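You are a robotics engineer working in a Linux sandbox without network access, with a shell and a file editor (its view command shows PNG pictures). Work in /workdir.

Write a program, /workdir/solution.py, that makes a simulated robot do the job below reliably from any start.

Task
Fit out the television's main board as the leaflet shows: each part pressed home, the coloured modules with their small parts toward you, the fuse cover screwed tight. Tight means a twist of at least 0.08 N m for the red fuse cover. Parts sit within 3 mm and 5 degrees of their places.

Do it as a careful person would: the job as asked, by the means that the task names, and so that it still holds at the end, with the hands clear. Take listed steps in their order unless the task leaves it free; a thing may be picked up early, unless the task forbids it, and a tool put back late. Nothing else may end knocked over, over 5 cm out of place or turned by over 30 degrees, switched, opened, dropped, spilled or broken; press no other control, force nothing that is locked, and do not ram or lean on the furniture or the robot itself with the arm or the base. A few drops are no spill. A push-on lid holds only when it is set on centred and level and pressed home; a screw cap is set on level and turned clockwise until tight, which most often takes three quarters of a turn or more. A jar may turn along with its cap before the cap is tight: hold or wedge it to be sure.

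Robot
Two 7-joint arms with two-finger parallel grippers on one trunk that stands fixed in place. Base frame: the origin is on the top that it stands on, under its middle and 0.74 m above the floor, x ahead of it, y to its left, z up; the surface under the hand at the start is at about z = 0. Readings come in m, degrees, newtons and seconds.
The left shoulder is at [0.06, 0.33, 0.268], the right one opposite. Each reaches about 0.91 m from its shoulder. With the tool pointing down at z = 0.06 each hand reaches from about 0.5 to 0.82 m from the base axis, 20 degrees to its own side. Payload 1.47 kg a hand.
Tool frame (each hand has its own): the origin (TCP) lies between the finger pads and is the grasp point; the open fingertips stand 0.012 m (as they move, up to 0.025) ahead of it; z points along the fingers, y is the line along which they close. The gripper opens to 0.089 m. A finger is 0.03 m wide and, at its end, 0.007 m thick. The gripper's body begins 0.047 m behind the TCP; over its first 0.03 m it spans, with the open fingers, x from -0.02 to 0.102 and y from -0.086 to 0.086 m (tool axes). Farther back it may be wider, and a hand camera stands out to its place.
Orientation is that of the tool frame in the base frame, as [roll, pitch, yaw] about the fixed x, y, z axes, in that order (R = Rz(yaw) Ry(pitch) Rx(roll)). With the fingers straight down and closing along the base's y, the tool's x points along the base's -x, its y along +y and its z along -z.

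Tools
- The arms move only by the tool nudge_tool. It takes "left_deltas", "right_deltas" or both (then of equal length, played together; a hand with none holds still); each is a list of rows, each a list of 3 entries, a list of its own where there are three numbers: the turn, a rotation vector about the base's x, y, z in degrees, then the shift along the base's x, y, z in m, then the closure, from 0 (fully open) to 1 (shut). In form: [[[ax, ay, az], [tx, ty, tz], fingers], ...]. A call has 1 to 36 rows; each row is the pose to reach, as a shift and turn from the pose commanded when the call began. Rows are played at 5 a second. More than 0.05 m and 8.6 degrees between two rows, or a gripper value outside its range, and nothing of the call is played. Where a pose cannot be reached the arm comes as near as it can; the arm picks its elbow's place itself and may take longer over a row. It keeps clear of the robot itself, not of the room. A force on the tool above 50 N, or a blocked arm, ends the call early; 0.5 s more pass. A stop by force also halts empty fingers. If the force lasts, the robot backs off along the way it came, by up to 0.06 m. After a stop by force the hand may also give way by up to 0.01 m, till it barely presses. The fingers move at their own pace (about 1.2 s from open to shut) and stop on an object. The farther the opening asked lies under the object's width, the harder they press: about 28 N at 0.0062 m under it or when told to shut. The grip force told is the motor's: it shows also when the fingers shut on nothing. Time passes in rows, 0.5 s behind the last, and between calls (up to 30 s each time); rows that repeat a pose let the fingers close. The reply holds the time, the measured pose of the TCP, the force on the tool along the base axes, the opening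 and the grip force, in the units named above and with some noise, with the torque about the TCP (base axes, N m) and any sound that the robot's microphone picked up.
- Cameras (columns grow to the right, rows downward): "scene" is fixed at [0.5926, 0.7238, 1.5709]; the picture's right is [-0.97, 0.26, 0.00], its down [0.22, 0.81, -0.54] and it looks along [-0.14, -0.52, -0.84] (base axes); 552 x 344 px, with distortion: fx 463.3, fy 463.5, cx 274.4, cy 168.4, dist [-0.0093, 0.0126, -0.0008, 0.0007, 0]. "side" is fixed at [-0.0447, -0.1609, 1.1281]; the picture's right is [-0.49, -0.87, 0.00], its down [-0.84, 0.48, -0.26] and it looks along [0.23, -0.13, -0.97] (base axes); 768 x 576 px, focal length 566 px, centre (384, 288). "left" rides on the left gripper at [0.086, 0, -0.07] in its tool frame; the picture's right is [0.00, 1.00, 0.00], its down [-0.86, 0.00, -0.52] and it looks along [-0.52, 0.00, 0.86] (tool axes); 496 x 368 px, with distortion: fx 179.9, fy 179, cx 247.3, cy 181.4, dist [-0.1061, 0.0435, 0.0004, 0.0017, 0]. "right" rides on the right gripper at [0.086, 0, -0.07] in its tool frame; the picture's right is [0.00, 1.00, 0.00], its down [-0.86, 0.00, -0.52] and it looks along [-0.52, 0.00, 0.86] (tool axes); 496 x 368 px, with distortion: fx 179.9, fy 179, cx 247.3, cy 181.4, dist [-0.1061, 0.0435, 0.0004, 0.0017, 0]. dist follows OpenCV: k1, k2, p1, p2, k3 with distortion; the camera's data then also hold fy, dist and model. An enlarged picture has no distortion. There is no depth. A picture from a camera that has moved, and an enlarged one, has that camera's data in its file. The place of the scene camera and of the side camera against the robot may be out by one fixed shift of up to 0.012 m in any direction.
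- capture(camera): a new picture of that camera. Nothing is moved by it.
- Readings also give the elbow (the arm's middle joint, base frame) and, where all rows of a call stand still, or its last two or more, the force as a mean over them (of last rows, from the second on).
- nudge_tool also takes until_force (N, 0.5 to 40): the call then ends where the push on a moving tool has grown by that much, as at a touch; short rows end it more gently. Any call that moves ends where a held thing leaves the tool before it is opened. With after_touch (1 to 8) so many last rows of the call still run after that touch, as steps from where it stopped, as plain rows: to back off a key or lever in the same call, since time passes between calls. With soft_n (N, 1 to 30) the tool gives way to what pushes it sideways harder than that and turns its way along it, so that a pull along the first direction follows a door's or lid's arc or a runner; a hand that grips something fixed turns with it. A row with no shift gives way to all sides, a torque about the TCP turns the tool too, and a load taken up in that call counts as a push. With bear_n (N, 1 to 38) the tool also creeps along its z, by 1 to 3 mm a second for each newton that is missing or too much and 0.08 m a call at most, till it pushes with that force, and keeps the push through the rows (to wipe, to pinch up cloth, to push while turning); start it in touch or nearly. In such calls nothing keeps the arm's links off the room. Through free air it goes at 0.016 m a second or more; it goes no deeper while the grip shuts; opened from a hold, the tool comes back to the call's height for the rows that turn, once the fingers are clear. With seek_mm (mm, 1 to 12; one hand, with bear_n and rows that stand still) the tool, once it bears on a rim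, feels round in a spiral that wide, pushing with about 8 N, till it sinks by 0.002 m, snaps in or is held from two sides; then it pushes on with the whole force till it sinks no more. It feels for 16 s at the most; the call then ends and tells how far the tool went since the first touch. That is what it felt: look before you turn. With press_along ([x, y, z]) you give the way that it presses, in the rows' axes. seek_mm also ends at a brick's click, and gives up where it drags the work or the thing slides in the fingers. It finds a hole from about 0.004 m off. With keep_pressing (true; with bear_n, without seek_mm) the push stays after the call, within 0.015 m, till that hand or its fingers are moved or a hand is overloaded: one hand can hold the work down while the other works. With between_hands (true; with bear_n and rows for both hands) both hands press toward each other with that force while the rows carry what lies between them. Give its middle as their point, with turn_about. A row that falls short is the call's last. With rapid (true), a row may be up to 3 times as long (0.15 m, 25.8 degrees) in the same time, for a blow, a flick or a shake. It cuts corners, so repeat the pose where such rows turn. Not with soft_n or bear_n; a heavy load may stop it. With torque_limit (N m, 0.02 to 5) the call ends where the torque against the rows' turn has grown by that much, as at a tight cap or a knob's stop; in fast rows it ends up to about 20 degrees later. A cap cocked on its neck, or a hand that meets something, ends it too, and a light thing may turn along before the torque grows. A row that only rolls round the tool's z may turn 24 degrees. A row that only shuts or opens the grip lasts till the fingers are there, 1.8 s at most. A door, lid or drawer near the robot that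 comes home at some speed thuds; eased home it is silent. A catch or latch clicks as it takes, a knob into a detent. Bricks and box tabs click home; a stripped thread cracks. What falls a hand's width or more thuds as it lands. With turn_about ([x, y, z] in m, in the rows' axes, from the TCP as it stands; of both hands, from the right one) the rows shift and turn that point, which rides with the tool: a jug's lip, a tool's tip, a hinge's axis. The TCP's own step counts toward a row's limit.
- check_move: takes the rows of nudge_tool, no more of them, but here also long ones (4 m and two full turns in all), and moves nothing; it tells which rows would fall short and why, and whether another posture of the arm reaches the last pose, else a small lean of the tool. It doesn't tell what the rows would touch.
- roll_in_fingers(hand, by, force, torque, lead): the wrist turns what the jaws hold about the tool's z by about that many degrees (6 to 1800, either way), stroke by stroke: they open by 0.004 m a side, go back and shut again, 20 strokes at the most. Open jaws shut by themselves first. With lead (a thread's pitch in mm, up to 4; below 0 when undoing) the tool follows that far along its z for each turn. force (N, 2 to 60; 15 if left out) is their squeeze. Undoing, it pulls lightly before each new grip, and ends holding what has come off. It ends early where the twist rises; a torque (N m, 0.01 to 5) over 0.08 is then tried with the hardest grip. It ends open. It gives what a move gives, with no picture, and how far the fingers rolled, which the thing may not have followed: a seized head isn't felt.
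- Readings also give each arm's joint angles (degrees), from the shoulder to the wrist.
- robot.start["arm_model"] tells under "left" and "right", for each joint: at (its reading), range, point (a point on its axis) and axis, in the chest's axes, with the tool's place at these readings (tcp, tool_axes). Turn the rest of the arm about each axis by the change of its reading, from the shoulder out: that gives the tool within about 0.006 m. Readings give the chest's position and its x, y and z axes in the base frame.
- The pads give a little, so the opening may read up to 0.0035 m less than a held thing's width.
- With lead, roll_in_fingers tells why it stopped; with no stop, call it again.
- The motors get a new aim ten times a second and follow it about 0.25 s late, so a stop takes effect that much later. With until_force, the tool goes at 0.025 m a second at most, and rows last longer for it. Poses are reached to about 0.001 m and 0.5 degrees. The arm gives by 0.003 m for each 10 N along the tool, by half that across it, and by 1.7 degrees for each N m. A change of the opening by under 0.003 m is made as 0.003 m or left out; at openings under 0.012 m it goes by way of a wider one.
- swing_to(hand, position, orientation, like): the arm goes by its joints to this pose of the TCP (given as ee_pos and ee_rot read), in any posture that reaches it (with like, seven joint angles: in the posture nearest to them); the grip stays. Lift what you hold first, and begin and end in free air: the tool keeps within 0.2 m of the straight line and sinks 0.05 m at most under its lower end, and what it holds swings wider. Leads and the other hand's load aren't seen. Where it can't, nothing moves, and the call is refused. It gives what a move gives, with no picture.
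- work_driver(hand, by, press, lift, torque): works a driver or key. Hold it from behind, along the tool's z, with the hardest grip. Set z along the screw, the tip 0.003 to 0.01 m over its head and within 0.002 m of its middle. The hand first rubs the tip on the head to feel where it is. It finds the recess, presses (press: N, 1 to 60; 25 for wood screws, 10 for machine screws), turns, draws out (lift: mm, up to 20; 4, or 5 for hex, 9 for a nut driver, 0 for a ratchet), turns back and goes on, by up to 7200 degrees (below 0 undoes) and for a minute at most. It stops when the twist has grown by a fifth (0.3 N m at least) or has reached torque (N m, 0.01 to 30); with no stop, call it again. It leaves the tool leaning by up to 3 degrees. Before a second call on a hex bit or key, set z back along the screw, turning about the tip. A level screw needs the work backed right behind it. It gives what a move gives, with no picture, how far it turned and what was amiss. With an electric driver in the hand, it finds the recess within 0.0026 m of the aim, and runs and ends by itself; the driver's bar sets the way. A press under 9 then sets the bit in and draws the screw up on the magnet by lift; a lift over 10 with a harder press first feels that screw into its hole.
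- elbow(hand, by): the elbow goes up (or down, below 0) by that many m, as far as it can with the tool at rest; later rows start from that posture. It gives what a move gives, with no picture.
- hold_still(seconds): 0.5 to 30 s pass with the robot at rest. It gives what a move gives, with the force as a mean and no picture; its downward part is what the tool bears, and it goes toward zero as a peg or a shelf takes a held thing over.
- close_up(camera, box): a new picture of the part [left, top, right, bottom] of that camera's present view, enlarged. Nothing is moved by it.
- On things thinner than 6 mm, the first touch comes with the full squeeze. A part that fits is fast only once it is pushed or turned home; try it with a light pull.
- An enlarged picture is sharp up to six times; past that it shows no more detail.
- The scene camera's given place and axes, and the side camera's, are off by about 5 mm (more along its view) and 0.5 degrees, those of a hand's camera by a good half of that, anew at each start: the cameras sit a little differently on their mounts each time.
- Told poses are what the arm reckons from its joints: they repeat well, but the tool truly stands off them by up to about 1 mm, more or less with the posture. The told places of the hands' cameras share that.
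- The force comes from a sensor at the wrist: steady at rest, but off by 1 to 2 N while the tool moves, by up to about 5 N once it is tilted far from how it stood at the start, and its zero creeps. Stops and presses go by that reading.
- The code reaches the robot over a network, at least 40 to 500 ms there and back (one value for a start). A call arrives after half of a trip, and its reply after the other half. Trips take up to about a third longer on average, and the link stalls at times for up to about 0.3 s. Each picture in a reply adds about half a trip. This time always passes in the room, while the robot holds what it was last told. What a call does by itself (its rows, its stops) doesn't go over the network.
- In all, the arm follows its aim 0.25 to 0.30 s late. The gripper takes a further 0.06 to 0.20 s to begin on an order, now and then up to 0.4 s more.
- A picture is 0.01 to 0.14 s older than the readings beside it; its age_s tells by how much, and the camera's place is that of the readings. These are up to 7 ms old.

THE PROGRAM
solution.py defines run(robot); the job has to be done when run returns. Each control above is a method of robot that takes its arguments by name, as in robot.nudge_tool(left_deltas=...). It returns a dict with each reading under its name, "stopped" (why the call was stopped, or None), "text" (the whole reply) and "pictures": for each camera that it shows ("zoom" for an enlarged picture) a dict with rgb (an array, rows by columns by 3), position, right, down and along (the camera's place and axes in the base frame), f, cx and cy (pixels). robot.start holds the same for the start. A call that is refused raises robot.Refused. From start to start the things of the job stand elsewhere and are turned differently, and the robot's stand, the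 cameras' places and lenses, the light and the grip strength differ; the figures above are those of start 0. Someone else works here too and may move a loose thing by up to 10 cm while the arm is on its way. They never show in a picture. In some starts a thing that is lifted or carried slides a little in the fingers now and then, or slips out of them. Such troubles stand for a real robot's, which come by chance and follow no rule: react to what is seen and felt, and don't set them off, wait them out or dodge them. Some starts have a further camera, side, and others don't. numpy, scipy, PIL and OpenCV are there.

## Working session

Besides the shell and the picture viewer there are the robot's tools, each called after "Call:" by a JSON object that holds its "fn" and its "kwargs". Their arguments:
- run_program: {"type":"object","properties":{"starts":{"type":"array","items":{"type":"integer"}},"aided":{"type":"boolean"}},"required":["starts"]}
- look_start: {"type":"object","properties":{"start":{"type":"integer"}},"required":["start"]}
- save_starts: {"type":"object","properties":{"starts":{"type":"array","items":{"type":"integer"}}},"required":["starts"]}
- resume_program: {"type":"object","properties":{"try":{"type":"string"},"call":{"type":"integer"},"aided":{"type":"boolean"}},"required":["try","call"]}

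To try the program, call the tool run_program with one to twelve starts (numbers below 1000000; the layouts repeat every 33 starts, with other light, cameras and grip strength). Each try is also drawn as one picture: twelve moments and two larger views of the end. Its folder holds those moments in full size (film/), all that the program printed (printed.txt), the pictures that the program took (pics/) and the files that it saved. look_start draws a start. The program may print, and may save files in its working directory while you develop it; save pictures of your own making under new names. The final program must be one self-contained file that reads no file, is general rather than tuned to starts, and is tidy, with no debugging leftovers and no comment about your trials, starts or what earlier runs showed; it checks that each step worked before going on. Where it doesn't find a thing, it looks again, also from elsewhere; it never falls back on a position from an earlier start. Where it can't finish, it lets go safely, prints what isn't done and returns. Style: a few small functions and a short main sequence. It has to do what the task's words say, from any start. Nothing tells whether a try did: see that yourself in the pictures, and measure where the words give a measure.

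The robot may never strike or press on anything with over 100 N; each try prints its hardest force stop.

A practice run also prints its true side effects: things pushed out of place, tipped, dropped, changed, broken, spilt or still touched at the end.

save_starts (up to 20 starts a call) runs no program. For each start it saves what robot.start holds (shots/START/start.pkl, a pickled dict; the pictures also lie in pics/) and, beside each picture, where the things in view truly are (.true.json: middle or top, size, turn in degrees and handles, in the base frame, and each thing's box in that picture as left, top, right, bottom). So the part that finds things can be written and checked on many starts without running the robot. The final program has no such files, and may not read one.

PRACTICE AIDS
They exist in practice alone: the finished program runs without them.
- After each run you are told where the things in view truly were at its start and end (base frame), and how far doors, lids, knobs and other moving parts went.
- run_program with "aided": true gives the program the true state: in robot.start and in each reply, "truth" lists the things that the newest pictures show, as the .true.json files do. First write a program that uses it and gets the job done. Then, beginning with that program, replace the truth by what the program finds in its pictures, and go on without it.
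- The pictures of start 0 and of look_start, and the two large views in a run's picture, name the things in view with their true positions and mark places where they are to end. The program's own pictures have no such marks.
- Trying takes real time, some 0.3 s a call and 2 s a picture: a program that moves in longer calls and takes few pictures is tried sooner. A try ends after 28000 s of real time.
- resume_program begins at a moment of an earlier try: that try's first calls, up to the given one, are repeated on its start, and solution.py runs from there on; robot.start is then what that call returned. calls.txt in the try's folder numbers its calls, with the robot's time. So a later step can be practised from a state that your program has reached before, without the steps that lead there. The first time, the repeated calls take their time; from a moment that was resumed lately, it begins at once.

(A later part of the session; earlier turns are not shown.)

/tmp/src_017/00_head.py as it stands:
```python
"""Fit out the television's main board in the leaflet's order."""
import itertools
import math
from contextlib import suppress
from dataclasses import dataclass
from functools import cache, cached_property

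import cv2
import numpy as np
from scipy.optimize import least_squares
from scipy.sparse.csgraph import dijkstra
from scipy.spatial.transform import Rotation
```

```bash
cd /workdir; cat src/00_head.py src/10_geometry.py src/15_models.py src/16_palette.py
```

```text
"""Fit out the television's main board in the leaflet's order."""
import itertools
import math
from collections import Counter
from contextlib import suppress
from dataclasses import dataclass
from functools import cache, cached_property

import cv2
import numpy as np
from scipy.optimize import least_squares
from scipy.sparse.csgraph import dijkstra
from scipy.spatial.distance import cdist
from scipy.spatial.transform import Rotation
# ---------------------------------------------------------------- poses and solids

MM = 0.001
X, Y, Z = np.eye(3)


def unit(v):
    return v / np.maximum(np.linalg.norm(v, axis=-1, keepdims=True), 1e-12)


def pose(at=(0, 0, 0), axes=np.eye(3)):
    out = np.eye(4)
    out[:3, :3], out[:3, 3] = axes, at
    return out


def turn(axis, degrees):
    return pose(axes=Rotation.from_rotvec(np.radians(degrees) * np.asarray(axis)).as_matrix())


def inverse(T):
    return pose(-T[:3, :3].T @ T[:3, 3], T[:3, :3].T)


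def apply(T, points):
    return np.asarray(points) @ T[:3, :3].T + T[:3, 3]


def displaced(T, step):
    """T shifted by step[:3] and turned about its own origin by the rotation vector step[3:], in outer axes."""
    return pose(T[:3, 3] + step[:3], Rotation.from_rotvec(step[3:]).as_matrix() @ T[:3, :3])


def raised(T, height):
    return pose(height * Z) @ T


def step_between(A, B):
    return np.r_[B[:3, 3] - A[:3, 3], Rotation.from_matrix(B[:3, :3] @ A[:3, :3].T).as_rotvec()]


def spread(shift_mm, degrees, axes=np.eye(3), pivot=np.zeros(3)):
    """How far a pose may be out: a column for each of three shifts along the axes and three turns about them."""
    ways = np.block([[axes, np.cross(pivot, axes.T).T], [0 * axes, axes]])
    return ways * (np.r_[np.ones(3) * shift_mm * MM, np.radians(np.ones(3) * degrees)] + 1e-6)


def angle(a, b):
    """Degrees between unit vectors."""
    return np.degrees(np.arccos(np.clip((a * b).sum(-1), -1, 1)))


def lattice(xs, ys, zs=(0.0,)):
    return np.array(list(itertools.product(xs, ys, zs)))


def around(centre, radius):
    """Points all round the centre."""
    return centre + radius * unit(lattice(*[(-1, 0, 1)] * 3))


class Solid:
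    """A convex body between two polygons (mm), with its faces for ray casting and its edges for matching."""

    def __init__(self, colour, low, high, bevel=0.0, smooth=False):
        self.colour, self.bevel, self.smooth = colour, bevel * MM, smooth
        low, high = np.array(low, float) * MM, np.array(high, float) * MM
        self.corners = np.vstack([low, high])
        self.middle = (self.corners.min(0) + self.corners.max(0)) / 2
        self.half = np.ptp(self.corners, axis=0) / 2
        n = len(low)
        sides = unit(np.cross(np.roll(low, -1, 0) - low, high - low))
        lid = unit(np.cross(low[1] - low[0], low[2] - low[1]))
        self.normals = np.vstack([sides, -lid, lid])
        self.offsets = (self.normals * np.vstack([low, low[0], high[0]])).sum(1)
        rows = []
        for i in range(n):
            j = (i + 1) % n
            for a, b, face, soft in ((low[i], low[j], -lid, 0), (high[i], high[j], lid, 0),
                                     (low[i], high[i], sides[i - 1], smooth)):
                count = int(np.clip(np.round(np.linalg.norm(b - a) / (2 * MM)), smooth, 30))
                rows += [np.r_[a + (b - a) * (k + 0.5) / count, unit(b - a), sides[i], face, soft]
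                         for k in range(count)]
        self.edges = np.reshape(rows, (-1, 13))

    def shifted(self, by):
        return Solid(self.colour, *np.split(self.corners / MM + by, 2), self.bevel / MM, self.smooth)

    def depth(self, eye, rays):
        """Where each ray enters, in units of its length; inf for a miss."""
        slope = rays @ self.normals.T
        reach = (self.offsets - self.normals @ eye) / np.where(np.abs(slope) < 1e-12, 1e-12, slope)
        enter = np.where(slope <= -1e-12, reach, -np.inf).max(1)
        leave = np.where(slope > -1e-12, reach, np.inf).min(1)
        return np.where((enter <= leave) & (enter > 0), enter, np.inf)

    def outline(self, eye):
        """Points and directions of the edges that face the eye, and which of them are contours."""
        point, along, one, other, soft = np.split(self.edges, [3, 6, 9, 12], axis=1)
        faces = [((eye - point) * normal).sum(1) > 0 for normal in (one, other)]
        contour = faces[0] != faces[1]
        keep = contour | (faces[0] & (soft[:, 0] == 0))
        outward = unit(np.cross(along, eye - point))
        outward *= np.sign((outward * (one + other)).sum(1, keepdims=True))
        outward = np.where(contour[:, None], outward, unit(one + other))
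        core = (one + other) / (1 + (one * other).sum(1, keepdims=True))
        return point[keep], (self.bevel * (outward - core))[keep], along[keep], contour[keep]


def span(extent):
    return (-extent / 2, extent / 2) if np.isscalar(extent) else extent


def block(colour, x, y, z, at=(0, 0), bevel=0.0):
    """A box; each extent is a range, or a size about the middle."""
    (x0, x1), (y0, y1) = np.add(span(x), at[0]), np.add(span(y), at[1])
    low, high = ([(x0, y0, h), (x1, y0, h), (x1, y1, h), (x0, y1, h)] for h in span(z))
    return Solid(colour, low, high, bevel)


def drum(colour, diameter, z, at=(0, 0), bevel=0.0, top=None):
    """An upright cylinder, or a cone that narrows to the diameter top."""
    angles = np.arange(24) * np.pi / 12
    circle = np.c_[np.cos(angles), np.sin(angles)] * 1.004 / 2
    low, high = (np.c_[circle * d + at, np.full(24, h)] for d, h in zip((diameter, top or diameter), z))
    return Solid(colour, low, high, bevel, smooth=True)


def paint(solid):
    """A patch of colour that has no edges to match."""
    solid.edges = np.empty((0, 13))
    return solid


def cast(bodies, eye, rays):
    """Depth and colour of the first solid on each ray; bodies are (solids, pose) pairs."""
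    depth, colour = np.full(len(rays), np.inf), np.full(len(rays), -1)
    lengths = np.linalg.norm(rays, axis=1)
    for solids, T in bodies:
        start, ways = apply(inverse(T), eye), rays @ T[:3, :3]
        for solid in solids:
            to = solid.middle - start
            near = np.flatnonzero(to @ to - (ways @ to / lengths) ** 2 <= solid.half @ solid.half)
            found = solid.depth(start, ways[near])
            first = found < depth[near]
            depth[near[first]], colour[near[first]] = found[first], solid.colour
    return depth, colour


class Skin:
    """Points spread evenly over what shows of some solids from six sides; each stands for the same area."""

    def __init__(self, solids, count=400):
        corners = np.vstack([solid.corners for solid in solids])
        low, size = corners.min(0), np.ptp(corners, axis=0)
        self.area, rows = 2 * size @ np.roll(size, 1) / count, []
        for normal in (X, Y, Z, -X, -Y, -Z):
            counts = np.where(normal, 1, np.ceil(size / np.sqrt(self.area))).astype(int)
            eye = low + size / 2 + 50 * normal
            rays = low + size * (np.array(list(np.ndindex(*counts))) + 0.5) / counts - eye
            depth, colour = cast([(solids, np.eye(4))], eye, rays)
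            hit = np.isfinite(depth)
            rows.append(np.c_[eye + rays[hit] * depth[hit, None], np.tile(normal, (hit.sum(), 1)), colour[hit]])
        self.points, self.normals, colours = np.split(np.vstack(rows), [3, 6], axis=1)
        self.colours = colours[:, 0].astype(int)
# ---------------------------------------------------------------- the parts and the bench, in mm
# A part's frame lies in the middle of its foot: x across its thickness, y along its width, z up.

WOOD, SLATE, CIRCUIT, PAPER, BLACK, METAL, WHITE, RED, ORANGE, COPPER, YELLOW, GREEN, BLUE, UNKNOWN = range(14)


@dataclass(eq=False)
class Kind:
    name: str
    solids: list
    socket: list
    marks: tuple = ()           # details that tell its ends apart
    handles: tuple = ()         # what it may be held by besides its widest faces
    seat: float = 29.0          # height of its foot once home
    mouth: float = 37.0         # height of its foot where it first meets the board's fittings
    entry: float = 7.0          # how near it is to its seat once it is surely inside its socket
    lean: float = 16.0          # degrees that the tool may lean as it puts the part in
    ways: int = 2               # how many ways round it may go in
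    push: float = 38.0          # newtons that it is pressed with at most
    snaps: bool = True          # whether it is heard to go home

    def __post_init__(self):
        corners = np.vstack([solid.corners for solid in self.solids])
        self.middle = Z * corners[:, 2].max() / 2
        self.half = np.abs(corners - self.middle).max(0)
        self.corners, self.radius = corners, np.linalg.norm(corners - self.middle, axis=1).max()
        self.hull = block(UNKNOWN, *(2 * self.half[:2] / MM + 2), (0, 2 * self.half[2] / MM + 1))
        self.skin = Skin(self.solids)
        self.round, self.thin = self.ways > 2, self.half[0] < 7 * MM
        self.bulk = np.prod(2 * self.half / MM) ** (2 / 3)      # about the area of one side, in square mm
        self.spins = np.array([turn(Z, 360 * way / self.ways) for way in range(self.ways)])


@dataclass(eq=False)
class Part:
    kind: Kind
    pose: np.ndarray
    home: bool = False

    @property
    def middle(self):
        return apply(self.pose, self.kind.middle)

    def overlaps(self, other):
        return (np.abs(apply(inverse(other.pose), self.middle) - other.kind.middle) < other.kind.half + 2 * MM).all()


def collar(colour, x, y, wall=2.4, top=37):
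    """A socket's frame; the hollow is drawn as a thin lid."""
    return [block(colour, x, y, (29, top)), block(UNKNOWN, x - 2 * wall, y - 2 * wall, (top, top + 0.02))]


def ring(colour, outer, inner, top):
    return [drum(colour, outer, (29, top)), drum(UNKNOWN, inner, (top, top + 0.02))]


def module(name, colour):
    card, head = block(colour, 1.6, 44.2, (7.5, 48.5)), block(colour, 12, 46, (39.2, 49), bevel=1.2)
    sill, tongue = block(colour, 7, 44.2, (7, 12), bevel=0.4), block(YELLOW, 5, 36.5, (0, 7), bevel=1.1)
    small_parts = paint(block(UNKNOWN, (-0.9, -0.8), 42, (13, 38)))
    return Kind(f"{name} module", [card, head, sill, tongue, small_parts], collar(colour, 11.6, 44, wall=2.7),
                handles=(sill,), lean=46, ways=1)


MODULES = {name: module(name, colour) for name, colour in
           dict(blue=BLUE, yellow=YELLOW, red=RED, white=WHITE, green=GREEN).items()}
FLYBACK = Kind("flyback transformer",
               [drum(BLACK, 32, (7, 47.8)), drum(BLACK, 32, (47.8, 51), top=26), drum(RED, 12, (51, 58)),
                drum(RED, 12, (58, 60), top=8), block(YELLOW, 17, 23, (0, 7), bevel=0.8),
                *(block(BLACK, 10.5, 10, (10, 45.7), at=(0, y), bevel=1.2) for y in (-18, 18))],
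               collar(BLACK, 23.6, 29.6))
SINK = Kind("heat sink", [block(METAL, 9, 18, (0, 34)), paint(block(METAL, 3, 31, (0, 34))),
                          *(block(METAL, 18, 1.2, (0, 34), at=(0, y)) for y in (-15.4, -12.2, -9, 9, 12.2, 15.4))],
            [block(METAL, 4.3, 10.2, (29, 48.8))], marks=(block(UNKNOWN, 6.4, 12.4, (-0.05, 0)),), mouth=49)
VENTS = tuple(drum(BLACK, 3.45, (55, 55.05), at=(0, y)) for y in (-15.1, 0, 15.1))
CAN = Kind("shield can", [block(COPPER, 25.4, 55.4, (0, 55), bevel=0.3), *VENTS],
           collar(METAL, 30.4, 60.6, wall=1.9, top=34.2), marks=VENTS,
           seat=28.2, mouth=79, entry=2.8, push=12, snaps=False)
CAPACITOR = Kind("capacitor", [drum(BLUE, 24.5, (0, 41.8), bevel=1), drum(METAL, 19, (41.8, 42))],
                 ring(METAL, 32, 25.8, 39), mouth=39, ways=12)
TUNER = Kind("tuner", [block(METAL, 18, 54, (6.5, 46.6), bevel=0.5), block(YELLOW, 7.3, 44.5, (0, 6.5), bevel=0.8)],
             collar(BLACK, 13.6, 51.7))
RELAY = Kind("relay", [block(ORANGE, 17.6, 21.6, (11.5, 35), bevel=1.2), block(BLACK, 18, 22, (7, 11.5), bevel=0.5),
                       block(YELLOW, 11.5, 14.5, (0, 7), bevel=0.8)], collar(BLACK, 17.7, 21.4))
FUSE = Kind("fuse", [drum(WHITE, 6, (6, 26)), *(drum(METAL, 6.3, z, bevel=0.5) for z in ((0, 6), (26, 32)))],
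            ring(BLACK, 13.9, 6.7, 48), seat=30, mouth=48, entry=2.5, lean=61, ways=12, push=12, snaps=False)
COVER = Kind("fuse cover", [drum(RED, 23.2, (0, 27.5))], [], marks=(drum(UNKNOWN, 15, (-0.05, 0)),),
             seat=41.5, mouth=62, entry=10, lean=1, ways=12, push=3, snaps=False)
POWER = Kind("power transformer",
             [block(BLACK, 16.3, 44, (7, 45)), block(YELLOW, 35.5, 28.8, (14.4, 37.3), bevel=3),
              block(YELLOW, 20.5, 26.5, (0, 7), bevel=0.8),
              *(block(BLACK, 35.6, 31.5, z) for z in ((7, 8.6), (12.7, 14.4), (37.3, 39.1)))], collar(BLACK, 27.7, 33.7))

# The leaflet's steps, with each socket's place from the middle of the board.
STEPS = [(MODULES["blue"], (72.6, -8.9)), (MODULES["yellow"], (72.6, 58.3)), (MODULES["red"], (72.6, 125.4)),
         (FLYBACK, (72.6, -128.1)), (SINK, (72.6, -70.0)), (SINK, (5.5, -22.0)),
         (MODULES["white"], (5.5, 45.2)), (MODULES["green"], (5.5, 122.2)), (CAN, (5.5, 45.2)), (CAN, (5.5, 122.2)),
         (CAPACITOR, (5.5, -78.1)), (CAPACITOR, (5.5, -130.2)), (TUNER, (-65.6, 120.1)),
         (RELAY, (-65.6, 54.9)), (RELAY, (-65.6, 7.9)), (FUSE, (-65.6, -45.2)), (COVER, (-65.6, -45.2)),
         (POWER, (-65.6, -118.3))]
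KINDS = Counter(kind for kind, _ in STEPS)

FRAME = [block(CIRCUIT, 211, 331, (27, 29)),
         *(block(BLUE, 221, 16.5, (0, 32), at=(0, y), bevel=0.8) for y in (-173.7, 173.7)),
         *(block(BLUE, 221, 16, (0, 27), at=(0, y)) for y in (-158, 158)),
         *(drum(METAL, 16, (32, 36.5), at=(x, y), bevel=0.6) for x in (-98.3, 98.3) for y in (-169.3, 169.3))]
SOCKETS = [solid.shifted((*at, 0)) for kind, at in STEPS for solid in kind.socket]
BOARD = FRAME + SOCKETS
TRAYS = [block(SLATE, (-99.5, 75.3), (237, 418), (0, 6)), block(SLATE, (-99.5, 36), (-416, -238), (0, 6))]
NESTS = [*(block(SLATE, 13, 47, (6, 13.5), at) for at in ((-13, 282), (47, 282), (-13, 368), (47, 368), (-73, 368))),
         *(block(SLATE, 22, 26, (6, 13.5), at=(-72.5, y)) for y in (-268, -325)),
         block(SLATE, 16, 55, (6, 13.5), at=(-73, 282)), block(SLATE, 28, 33, (6, 13.5), at=(-2, -277)),
         block(SLATE, 32, 37, (6, 13.5), at=(-2, -366.5)), drum(SLATE, 16, (6, 18.5), at=(-73, -385))]
RACKS = [(list(MODULES.values()), [(-13, 282, 7), (47, 282, 7), (-13, 368, 7), (47, 368, 7), (-73, 368, 7)]),
         ([FUSE], [(-73, -385, 6)])]
TABLE = [block(WOOD, (-415, 435), (-575, 1500), (-40, 0))]
WALLS = [block(UNKNOWN, (437, 600), (-700, 1500), (0, 1500)), block(UNKNOWN, (-900, 600), (-700, -577), (0, 1500))]
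SURROUNDS = WALLS + [block(UNKNOWN, (-130, 170), (505, 1200), (0, 25)), block(UNKNOWN, (140, 435), (650, 1300), (0, 300))]
# The leaflet on its stand, in a frame that leans back as it does.
LEAFLET = [Solid(PAPER, *([(0, y, 0), (168, y, 91), (0, y, 302)] for y in (210, -210)))]
LEAFLET_LEAN = turn(Y, 28.5)
LEAFLET_ENDS, CLUTTER = lattice([50], (-210, 210), [30]) * MM, lattice((-60, 20, 100), [520]) * MM
# How each colour looks beside the bench's wood: shades of a mean tone (see View.tones) and its three spreads.
PALETTE = {
    WOOD: [(-0.18, 0.02, 0.02, 0.21, 0.03, 0.03), (0.07, 0.00, 0.01, 0.18, 0.03, 0.03)],
    SLATE: [(-0.44, -0.15, -0.27, 0.23, 0.03, 0.03)],
    CIRCUIT: [(-0.18, 0.14, 0.23, 0.20, 0.03, 0.05), (-0.11, 0.09, 0.11, 0.22, 0.03, 0.05),
              (0.14, 0.02, -0.04, 0.19, 0.03, 0.05), (0.48, -0.08, -0.18, 0.20, 0.04, 0.04)],
    PAPER: [(-0.46, 0.10, 0.05, 0.21, 0.04, 0.06), (-0.03, -0.02, -0.06, 0.22, 0.03, 0.05),
            (0.33, -0.12, -0.20, 0.29, 0.03, 0.03)],
    BLACK: [(-1.17, 0.00, -0.08, 0.31, 0.06, 0.09), (-0.70, -0.12, -0.24, 0.34, 0.03, 0.04)],
    METAL: [(0.09, -0.12, -0.18, 0.23, 0.03, 0.04), (0.49, -0.15, -0.23, 0.24, 0.03, 0.04)],
    WHITE: [(-0.34, -0.11, -0.17, 0.31, 0.03, 0.04), (-0.15, -0.05, -0.09, 0.20, 0.03, 0.04),
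            (0.20, -0.11, -0.17, 0.22, 0.03, 0.04), (0.64, -0.14, -0.22, 0.17, 0.03, 0.03)],
    RED: [(-0.86, 0.78, -0.04, 0.25, 0.15, 0.08), (-0.20, 0.72, -0.19, 0.24, 0.15, 0.04)],
    ORANGE: [(-0.33, 0.42, 0.48, 0.29, 0.03, 0.08), (-0.11, 0.33, 0.24, 0.27, 0.04, 0.08),
             (0.30, 0.08, -0.06, 0.20, 0.08, 0.10)],
    COPPER: [(-0.62, 0.27, 0.47, 0.16, 0.03, 0.08), (-0.04, 0.13, 0.24, 0.25, 0.04, 0.04),
             (0.56, -0.04, 0.09, 0.16, 0.07, 0.06)],
    YELLOW: [(-0.52, 0.10, 0.70, 0.25, 0.05, 0.27), (0.18, 0.02, 0.52, 0.20, 0.03, 0.12)],
    GREEN: [(-0.10, -0.64, 0.14, 0.34, 0.14, 0.09)],
    BLUE: [(-0.33, -0.36, -0.66, 0.23, 0.03, 0.03), (-0.14, -0.29, -0.58, 0.28, 0.03, 0.04)],
}
```

```bash
cd /workdir; cat src/20_arm.py src/25_clearance.py
```

```text
# ---------------------------------------------------------------- the arms' geometry
# Joint angles are in degrees and in the right arm's sense; lengths are those of an arm stretched upward.

SHOULDER = {"left": np.array([0.06, 0.33, 0.268]), "right": np.array([0.06, -0.33, 0.268])}
SENSE = {"left": np.array([-1, 1, -1, 1, -1, 1, -1]), "right": np.ones(7)}
ELBOW, WRIST = np.array([0.0525, 0, 0.293]), np.array([-0.025, 0, 0.6355])
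TOOL = pose([-0.101, 0, 0.8824], np.diag([-1, -1, 1]))
PIVOTS = np.array([0 * Z, 0 * Z, 0 * Z, ELBOW, WRIST, WRIST, TOOL[:3, 3]])
LOWEST, HIGHEST = np.array([-175, -116, -175, -3, -175, -95, -175]), np.array([175, 118, 175, 181, 175, 178, 175])
DOWN = pose(axes=np.diag([-1, 1, -1]))
CAMERA = pose([0.086, 0, -0.07], np.array([[0, 1, 0], [-0.8555, 0, -0.5178], [-0.5178, 0, 0.8555]]).T)
WIDEST = 88.9 * MM


def beads(a, b, radius):
    """Balls (centre and radius) that fill a capsule given in mm."""
    count = 1 + int(np.ceil(np.linalg.norm(np.subtract(b, a)) / (0.8 * radius)))
    return np.c_[np.linspace(a, b, count), np.full(count, radius)] * MM


LIMBS = [(0, beads((0, 0, -240), (0, 0, -110), 50)), (1, beads((0, 0, -70), (0, 0, 5), 52)),
         (2, beads((0, 65, 0), (0, 65, 110), 50)), (2, beads((0, 0, 130), (0, 0, 200), 48)),
         (3, beads((12, 0, 230), (52, 15, 293), 52)), (4, beads((52, -84, 290), (-25, -62, 375), 55)),
         (4, beads((-25, 0, 385), (-25, 0, 470), 45)), (5, beads((-25, -30, 500), (-25, -60, 530), 33)),
         (5, beads((-25, -68, 560), (-25, -85, 635), 35)), (6, beads((-25, -55, 635), (-25, 10, 635), 43)),
         (6, beads((-101, 0, 615), (-101, 0, 700), 42))]
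LINK_BALLS = np.vstack([balls for _, balls in LIMBS])
LINK_OF = np.concatenate([[link] * len(balls) for link, balls in LIMBS])
BODY_BALLS = np.vstack([beads((0, -14, -105), (0, 14, -105), 38), beads((0, 0, -150), (0, 0, -130), 42),
                        beads((0, -24, -67), (0, 24, -67), 20), beads((-43, 0, -92), (-43, 0, -106), 19),
                        beads((45, 0, -110), (75, 0, -95), 14), beads((89, -4, -74), (89, 4, -74), 22)])


def tip_ahead(opening):
    """How far the fingertips stand ahead of the TCP."""
    return np.sqrt(0.055 ** 2 - (opening / 2 - 0.009) ** 2) - 0.0299


@cache
def finger_balls(opening):
    """Points on both fingers and balls round their knuckles, in the tool frame."""
    inner, tip = opening / 2 / MM, tip_ahead(opening) / MM
    skin = [(x, y, tip - back, 0) for back in (0, 5, 10, 16, 23, 31, 40, 50) for x in (-15.5, -8, 0, 8, 15.5)
            for y in (inner, inner + 7 + 0.44 * back)]
    finger = np.vstack([np.array(skin) * MM, beads((0, inner + 22, tip - 64), (0, 42, -90), 20)])
    return np.vstack([finger, finger * [1, -1, 1, 1]])


def hand_balls(opening, load=np.empty((0, 3))):
    """The gripper and the points of what it holds, in the tool frame."""
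    return np.vstack([BODY_BALLS, finger_balls(opening), np.c_[load, np.zeros(len(load))]])


def spin(axis, degrees):
    cross = np.cross(np.eye(3), axis)
    angle = np.radians(degrees)[..., None, None]
    return np.eye(3) + np.sin(angle) * cross + (1 - np.cos(angle)) * (cross @ cross)


def links(side, joints):
    """How each link is displaced from the stretched arm, for rows of joint angles."""
    out = np.tile(pose(SHOULDER[side]), (len(joints), 8, 1, 1))
    for j, pivot in enumerate(PIVOTS):
        R, before = spin(Y if j % 2 else Z, joints[:, j]), out[:, j, :3, :3]
        out[:, j + 1, :3, :3] = before @ R
        out[:, j + 1, :3, 3] = out[:, j, :3, 3] + (before @ (pivot - R @ pivot)[..., None])[..., 0]
    return out


def tool_pose(side, joints):
    return links(side, joints[None])[0, 7] @ TOOL


def arm_balls(side, joints, hand):
    """Centres of the links' balls and then of the hand's (given in the tool frame), for rows of joint angles."""
    local = np.vstack([LINK_BALLS[:, :3] * [1, SENSE[side][0], 1], apply(TOOL, hand[:, :3])])
    frames = links(side, joints)[:, np.r_[LINK_OF, np.full(len(hand), 7)], :3]
    return np.einsum("nbij,bj->nbi", frames[..., :3], local) + frames[..., 3]


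def postures(side, T):
    """Joint angles that reach the tool pose T: a row for each branch and angle of the last joint, NaN if none."""
    q7 = np.repeat(np.arange(-168.0, 169, 4), 2)
    R6 = T[:3, :3] @ TOOL[:3, :3].T @ spin(Z, -q7)
    seen = (SHOULDER[side] - T[:3, 3]) @ R6 - (WRIST - TOOL[:3, 3])
    forearm = WRIST - ELBOW
    with np.errstate(invalid="ignore"):
        bend = np.arccos(((seen ** 2).sum(1) - ELBOW @ ELBOW - forearm @ forearm)
                         / (2 * np.linalg.norm(ELBOW) * np.linalg.norm(forearm)))
        q4 = np.degrees(bend + np.arctan2(*ELBOW[::2]) - np.arctan2(*forearm[::2]))
        wanted = -spin(Y, -q4) @ ELBOW - forearm
        q6 = np.degrees(np.resize([1, -1], len(q7)) * np.arccos(wanted[:, 2] / np.hypot(seen[:, 0], seen[:, 2]))
                        - np.arctan2(seen[:, 0], seen[:, 2]))
    tipped = (spin(Y, q6) @ seen[..., None])[..., 0]
    q5 = np.degrees(np.arctan2(0, wanted[:, 0]) - np.arctan2(tipped[:, 1], tipped[:, 0]))
    R3 = R6 @ (spin(Y, q4) @ spin(Z, q5) @ spin(Y, q6)).transpose(0, 2, 1)
    shoulder = np.degrees(np.c_[np.arctan2(R3[:, 1, 2], R3[:, 0, 2]), np.arccos(np.clip(R3[:, 2, 2], -1, 1)),
                                np.arctan2(R3[:, 2, 1], -R3[:, 2, 0])])
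    rest = np.c_[q4, q5, q6, q7]
    joints = np.vstack([np.c_[shoulder, rest], np.c_[shoulder * [1, -1, 1] + [180, 0, 180], rest]])
    joints = (joints + 180) % 360 - 180
    joints[~((joints > LOWEST + 4) & (joints < HIGHEST - 4)).all(1)] = np.nan
    return joints


def posture_near(side, joints, goal):
    """The joint angles changed by as little as brings the tool to a pose close by."""
    for _ in range(3):
        T, *nudged = links(side, joints + np.eye(8, 7, -1))[:, 7] @ TOOL
        jacobian = np.transpose([step_between(T, other) for other in nudged])
        joints = joints + np.linalg.lstsq(jacobian, step_between(T, goal), rcond=0.02)[0]
    return np.clip(joints, LOWEST + 4, HIGHEST - 4)


def casing(balls):
    return block(UNKNOWN, *np.c_[(balls[:, :3] - balls[:, 3:]).min(0), (balls[:, :3] + balls[:, 3:]).max(0)] / MM)


LIMB_SOLIDS = {side: [casing(balls * [1, sense[0], 1, 1]) for _, balls in LIMBS] for side, sense in SENSE.items()}
PALM = block(UNKNOWN, 42, 172, (-160, -47))


def limbs(side, joints, tcp, opening):
    """The arm and its hand as bodies that may hide things."""
    inner, tip = opening / 2 / MM, tip_ahead(opening) / MM
    finger = Solid(UNKNOWN, *([(-16, inner, z), (16, inner, z), (16, inner + thick, z), (-16, inner + thick, z)]
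                              for z, thick in ((tip - 75, 42), (tip + 1, 8))))
    frames = links(side, joints[None])[0]
    return [([finger, PALM], tcp), ([finger], tcp @ turn(Z, 180)),
            *(([solid], frames[link]) for solid, (link, _) in zip(LIMB_SOLIDS[side], LIMBS))]
# ---------------------------------------------------------------- keeping clear

FAR, SAFE, LINK_MARGIN, ARMS_APART = 40 * MM, 12 * MM, 8 * MM, 14 * MM
LEVER = np.radians([0.65, 0.65, 0.5, 0.55, 0.3, 0.28, 0.12])        # about how far a degree moves the hand
PARKED, LOOKOUT = np.array([[0.0, -20, 0, 68, 0, 122, 0], [0, -20, 0, 68, 0, 92, 0]])
EASY = np.array([90, 70, 90, 150, 175, 175, 175])
STAND = [drum(UNKNOWN, 100, (0, 78)), block(UNKNOWN, (-105, 78), 66, (72, 135)),
         block(UNKNOWN, (-260, 20), 220, (780, 1300)),
         *(solid for y in (-330, 330) for solid in (drum(UNKNOWN, 128, (0, 12), at=(60, y)),
                                                    block(UNKNOWN, (-40, 60), 60, (0, 55), at=(0, y))))]
MAST = beads((-12, 0, 140), (-190, 0, 800), 38)
OPEN_HAND = hand_balls(WIDEST)
# The robot keeps its hands, which it takes for open ones, this far from the feet of its arms.
KEEP_OUT = np.vstack([balls for y in (-330, 330)
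                      for balls in (beads((76, y, 54), (59, y, 139), 63), beads((60, y, 150), (60, y, 270), 55))])


class Obstacles:
    """Boxes round the solids of (solids, pose) bodies, and balls."""

    def __init__(self, bodies, balls):
        boxes = [(T @ pose(solid.middle), solid.half, 0.0) for solids, T in bodies for solid in solids]
        boxes += [(pose(ball[:3]), np.zeros(3), ball[3]) for ball in balls]
        frames, self.half, self.radius = (np.array(column) for column in zip(*boxes))
        self.middle, self.axes = frames[:, :3, 3], frames[:, :3, :3]
        extent = (np.abs(self.axes) @ self.half[..., None])[..., 0] + self.radius[:, None] + FAR
        self.low, self.high = self.middle - extent, self.middle + extent

    def gaps(self, centres, radii):
        """The least clearance of each row of balls, FAR at most."""
        centres = np.ascontiguousarray(centres.transpose(0, 2, 1))
        low, high = (centres - radii).min(2), (centres + radii).max(2)
        row, box = np.nonzero(((low[:, None] < self.high) & (high[:, None] > self.low)).all(2))
        local = self.axes[box].transpose(0, 2, 1) @ (centres[row] - self.middle[box, :, None])
        out = np.abs(local) - self.half[box, :, None]
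        distance = np.sqrt((np.maximum(out, 0) ** 2).sum(1)) + np.minimum(out.max(1), 0)
        gaps = np.full(len(centres), FAR)
        np.minimum.at(gaps, row, (distance - radii).min(1) - self.radius[box])
        return gaps

    def hand_gaps(self, poses, hand):
        poses = np.asarray(poses)
        return np.minimum(*(self.gaps(balls[:, :3] @ poses[:, :3, :3].transpose(0, 2, 1) + poses[:, None, :3, 3], balls[:, 3])
                            for balls in (hand[hand[:, 3] > 0], hand[hand[:, 3] == 0])))

    def link_gaps(self, side, joints, hand):
        """Clearance of the links from these obstacles, and of the links and the hand from one another."""
        hand = hand[(hand[:, 3] > 0) | (np.arange(len(hand)) % 9 == 0)]
        centres = arm_balls(side, joints, hand)
        radii, link = np.r_[LINK_BALLS[:, 3], hand[:, 3]], np.r_[LINK_OF, np.full(len(hand), 7)]
        a, b = np.nonzero((link - link[:, None] >= 3) | ((link == 7) & (link[:, None] == 5)))
        room = radii[a] + radii[b] + 14 * MM * (link[a] < 5)
        own = (np.linalg.norm(centres[:, a] - centres[:, b], axis=2) - room).min(1)
        limbs = (link >= 2) & (link < 7)
        return np.minimum(own, self.gaps(centres[:, limbs], radii[limbs] + LINK_MARGIN))

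    def arm_gaps(self, side, joints, hand):
        tools = links(side, joints)[:, 7] @ TOOL
        return np.min([self.link_gaps(side, joints, hand), self.hand_gaps(tools, hand),
                       ARM_FEET.hand_gaps(tools, OPEN_HAND)], axis=0)


ARM_FEET = Obstacles([], KEEP_OUT)


def stride(a, b):
    return np.linalg.norm((b - a) * LEVER, axis=-1)


def find_way(side, start, goal, hand, obstacles, rng, favourites):
    """Postures to pass through from start to goal with straight moves of the joints, or None.

    The favourite ways are tried first.
    """
    def gaps(joints):
        return obstacles.arm_gaps(side, joints, hand)

    def free(a, b):
        line = np.linspace(a, b, 3 + int(stride(a, b) / (12 * MM)))
        need = np.minimum(SAFE, np.minimum(*(gap - 2 * MM + 0.1 * stride(end, line) for end, gap in ends)))
        return all((gaps(line[part]) >= need[part]).all() for part in np.s_[::4, :])

    ends = list(zip((start, goal), gaps(np.array([start, goal]))))
    for way in favourites:
        if all(map(free, [start, *way], way)):
            return way
    for scatter in (20, 35, 55):
        share = rng.choice([0, 0.25, 0.5, 0.75, 1], (160, 1))
        raised = rng.random((160, 1)) * scatter / 55
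        nodes = (start + share * (goal - start)) * (1 - raised) + raised * PARKED
        nodes = np.clip(nodes + rng.normal(size=nodes.shape) * scatter * 0.6, LOWEST + 8, HIGHEST - 8)
        nodes = nodes[(nodes[:, 1] > -55) & ((links(side, nodes)[:, 7] @ TOOL)[:, 0, 3] > 0.15)]
        nodes = np.vstack([start, goal, nodes[gaps(nodes) > 2 * SAFE][:60]])
        length, checked = stride(nodes[:, None], nodes) + 0.1, set()
        length[:2, :2] = 0
        for _ in range(80):
            before = dijkstra(length, indices=1, return_predecessors=True)[1]
            way = [0]
            while way[-1] > 1 or len(way) == 1:
                way.append(before[way[-1]])
            if way[-1] < 0:
                break
            for a, b in zip(way, way[1:]):
                if (a, b) not in checked and not free(nodes[a], nodes[b]):
                    length[a, b] = length[b, a] = 0
                    break
                checked.add((a, b))
            else:
                return list(nodes[way[1:]])
    return None


def reachable(side, poses, hand, obstacles, near):
    """The best posture for moving straight through the tool poses: (cost, joints at the first), or None."""
    room = ARM_FEET.hand_gaps(poses, OPEN_HAND).min()
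    if room < 1 * MM:
        return None
    rows = np.array([postures(side, T) for T in poses])
    rows = rows[:, (rows[..., 5] > 10).all(0) & (stride(rows[:-1], rows[1:]) < 0.3).all(0)]
    slack = np.minimum(rows - LOWEST, HIGHEST - rows).min((0, 2))
    elbows = links(side, rows[-1])[:, 3, 2] @ np.r_[ELBOW, 1]
    cost = (0.5 * stride(near, rows[0]) + 0.02 * np.maximum(20 - slack, 0) + 2 * (0.56 - elbows)
            + 0.01 * np.maximum(45 - rows[..., 3].min(0), 0) + 0.01 * np.maximum(np.abs(rows[0]) - EASY, 0).sum(1)
            + 0.2 * np.maximum(rows[..., 3].max(0) - 170, 0))
    for some in np.split(np.argsort(cost), [6]):
        if len(some):
            gap = np.min([obstacles.link_gaps(side, joints[some], hand) for joints in rows], 0)
            total = np.where(gap < 4 * MM, np.inf, cost[some] + 15 * np.maximum(0.025 - gap, 0))
            if total.min() < np.inf:
                return total.min() + 60 * max(0, 0.02 - room), rows[0, some[total.argmin()]]
    return None
```

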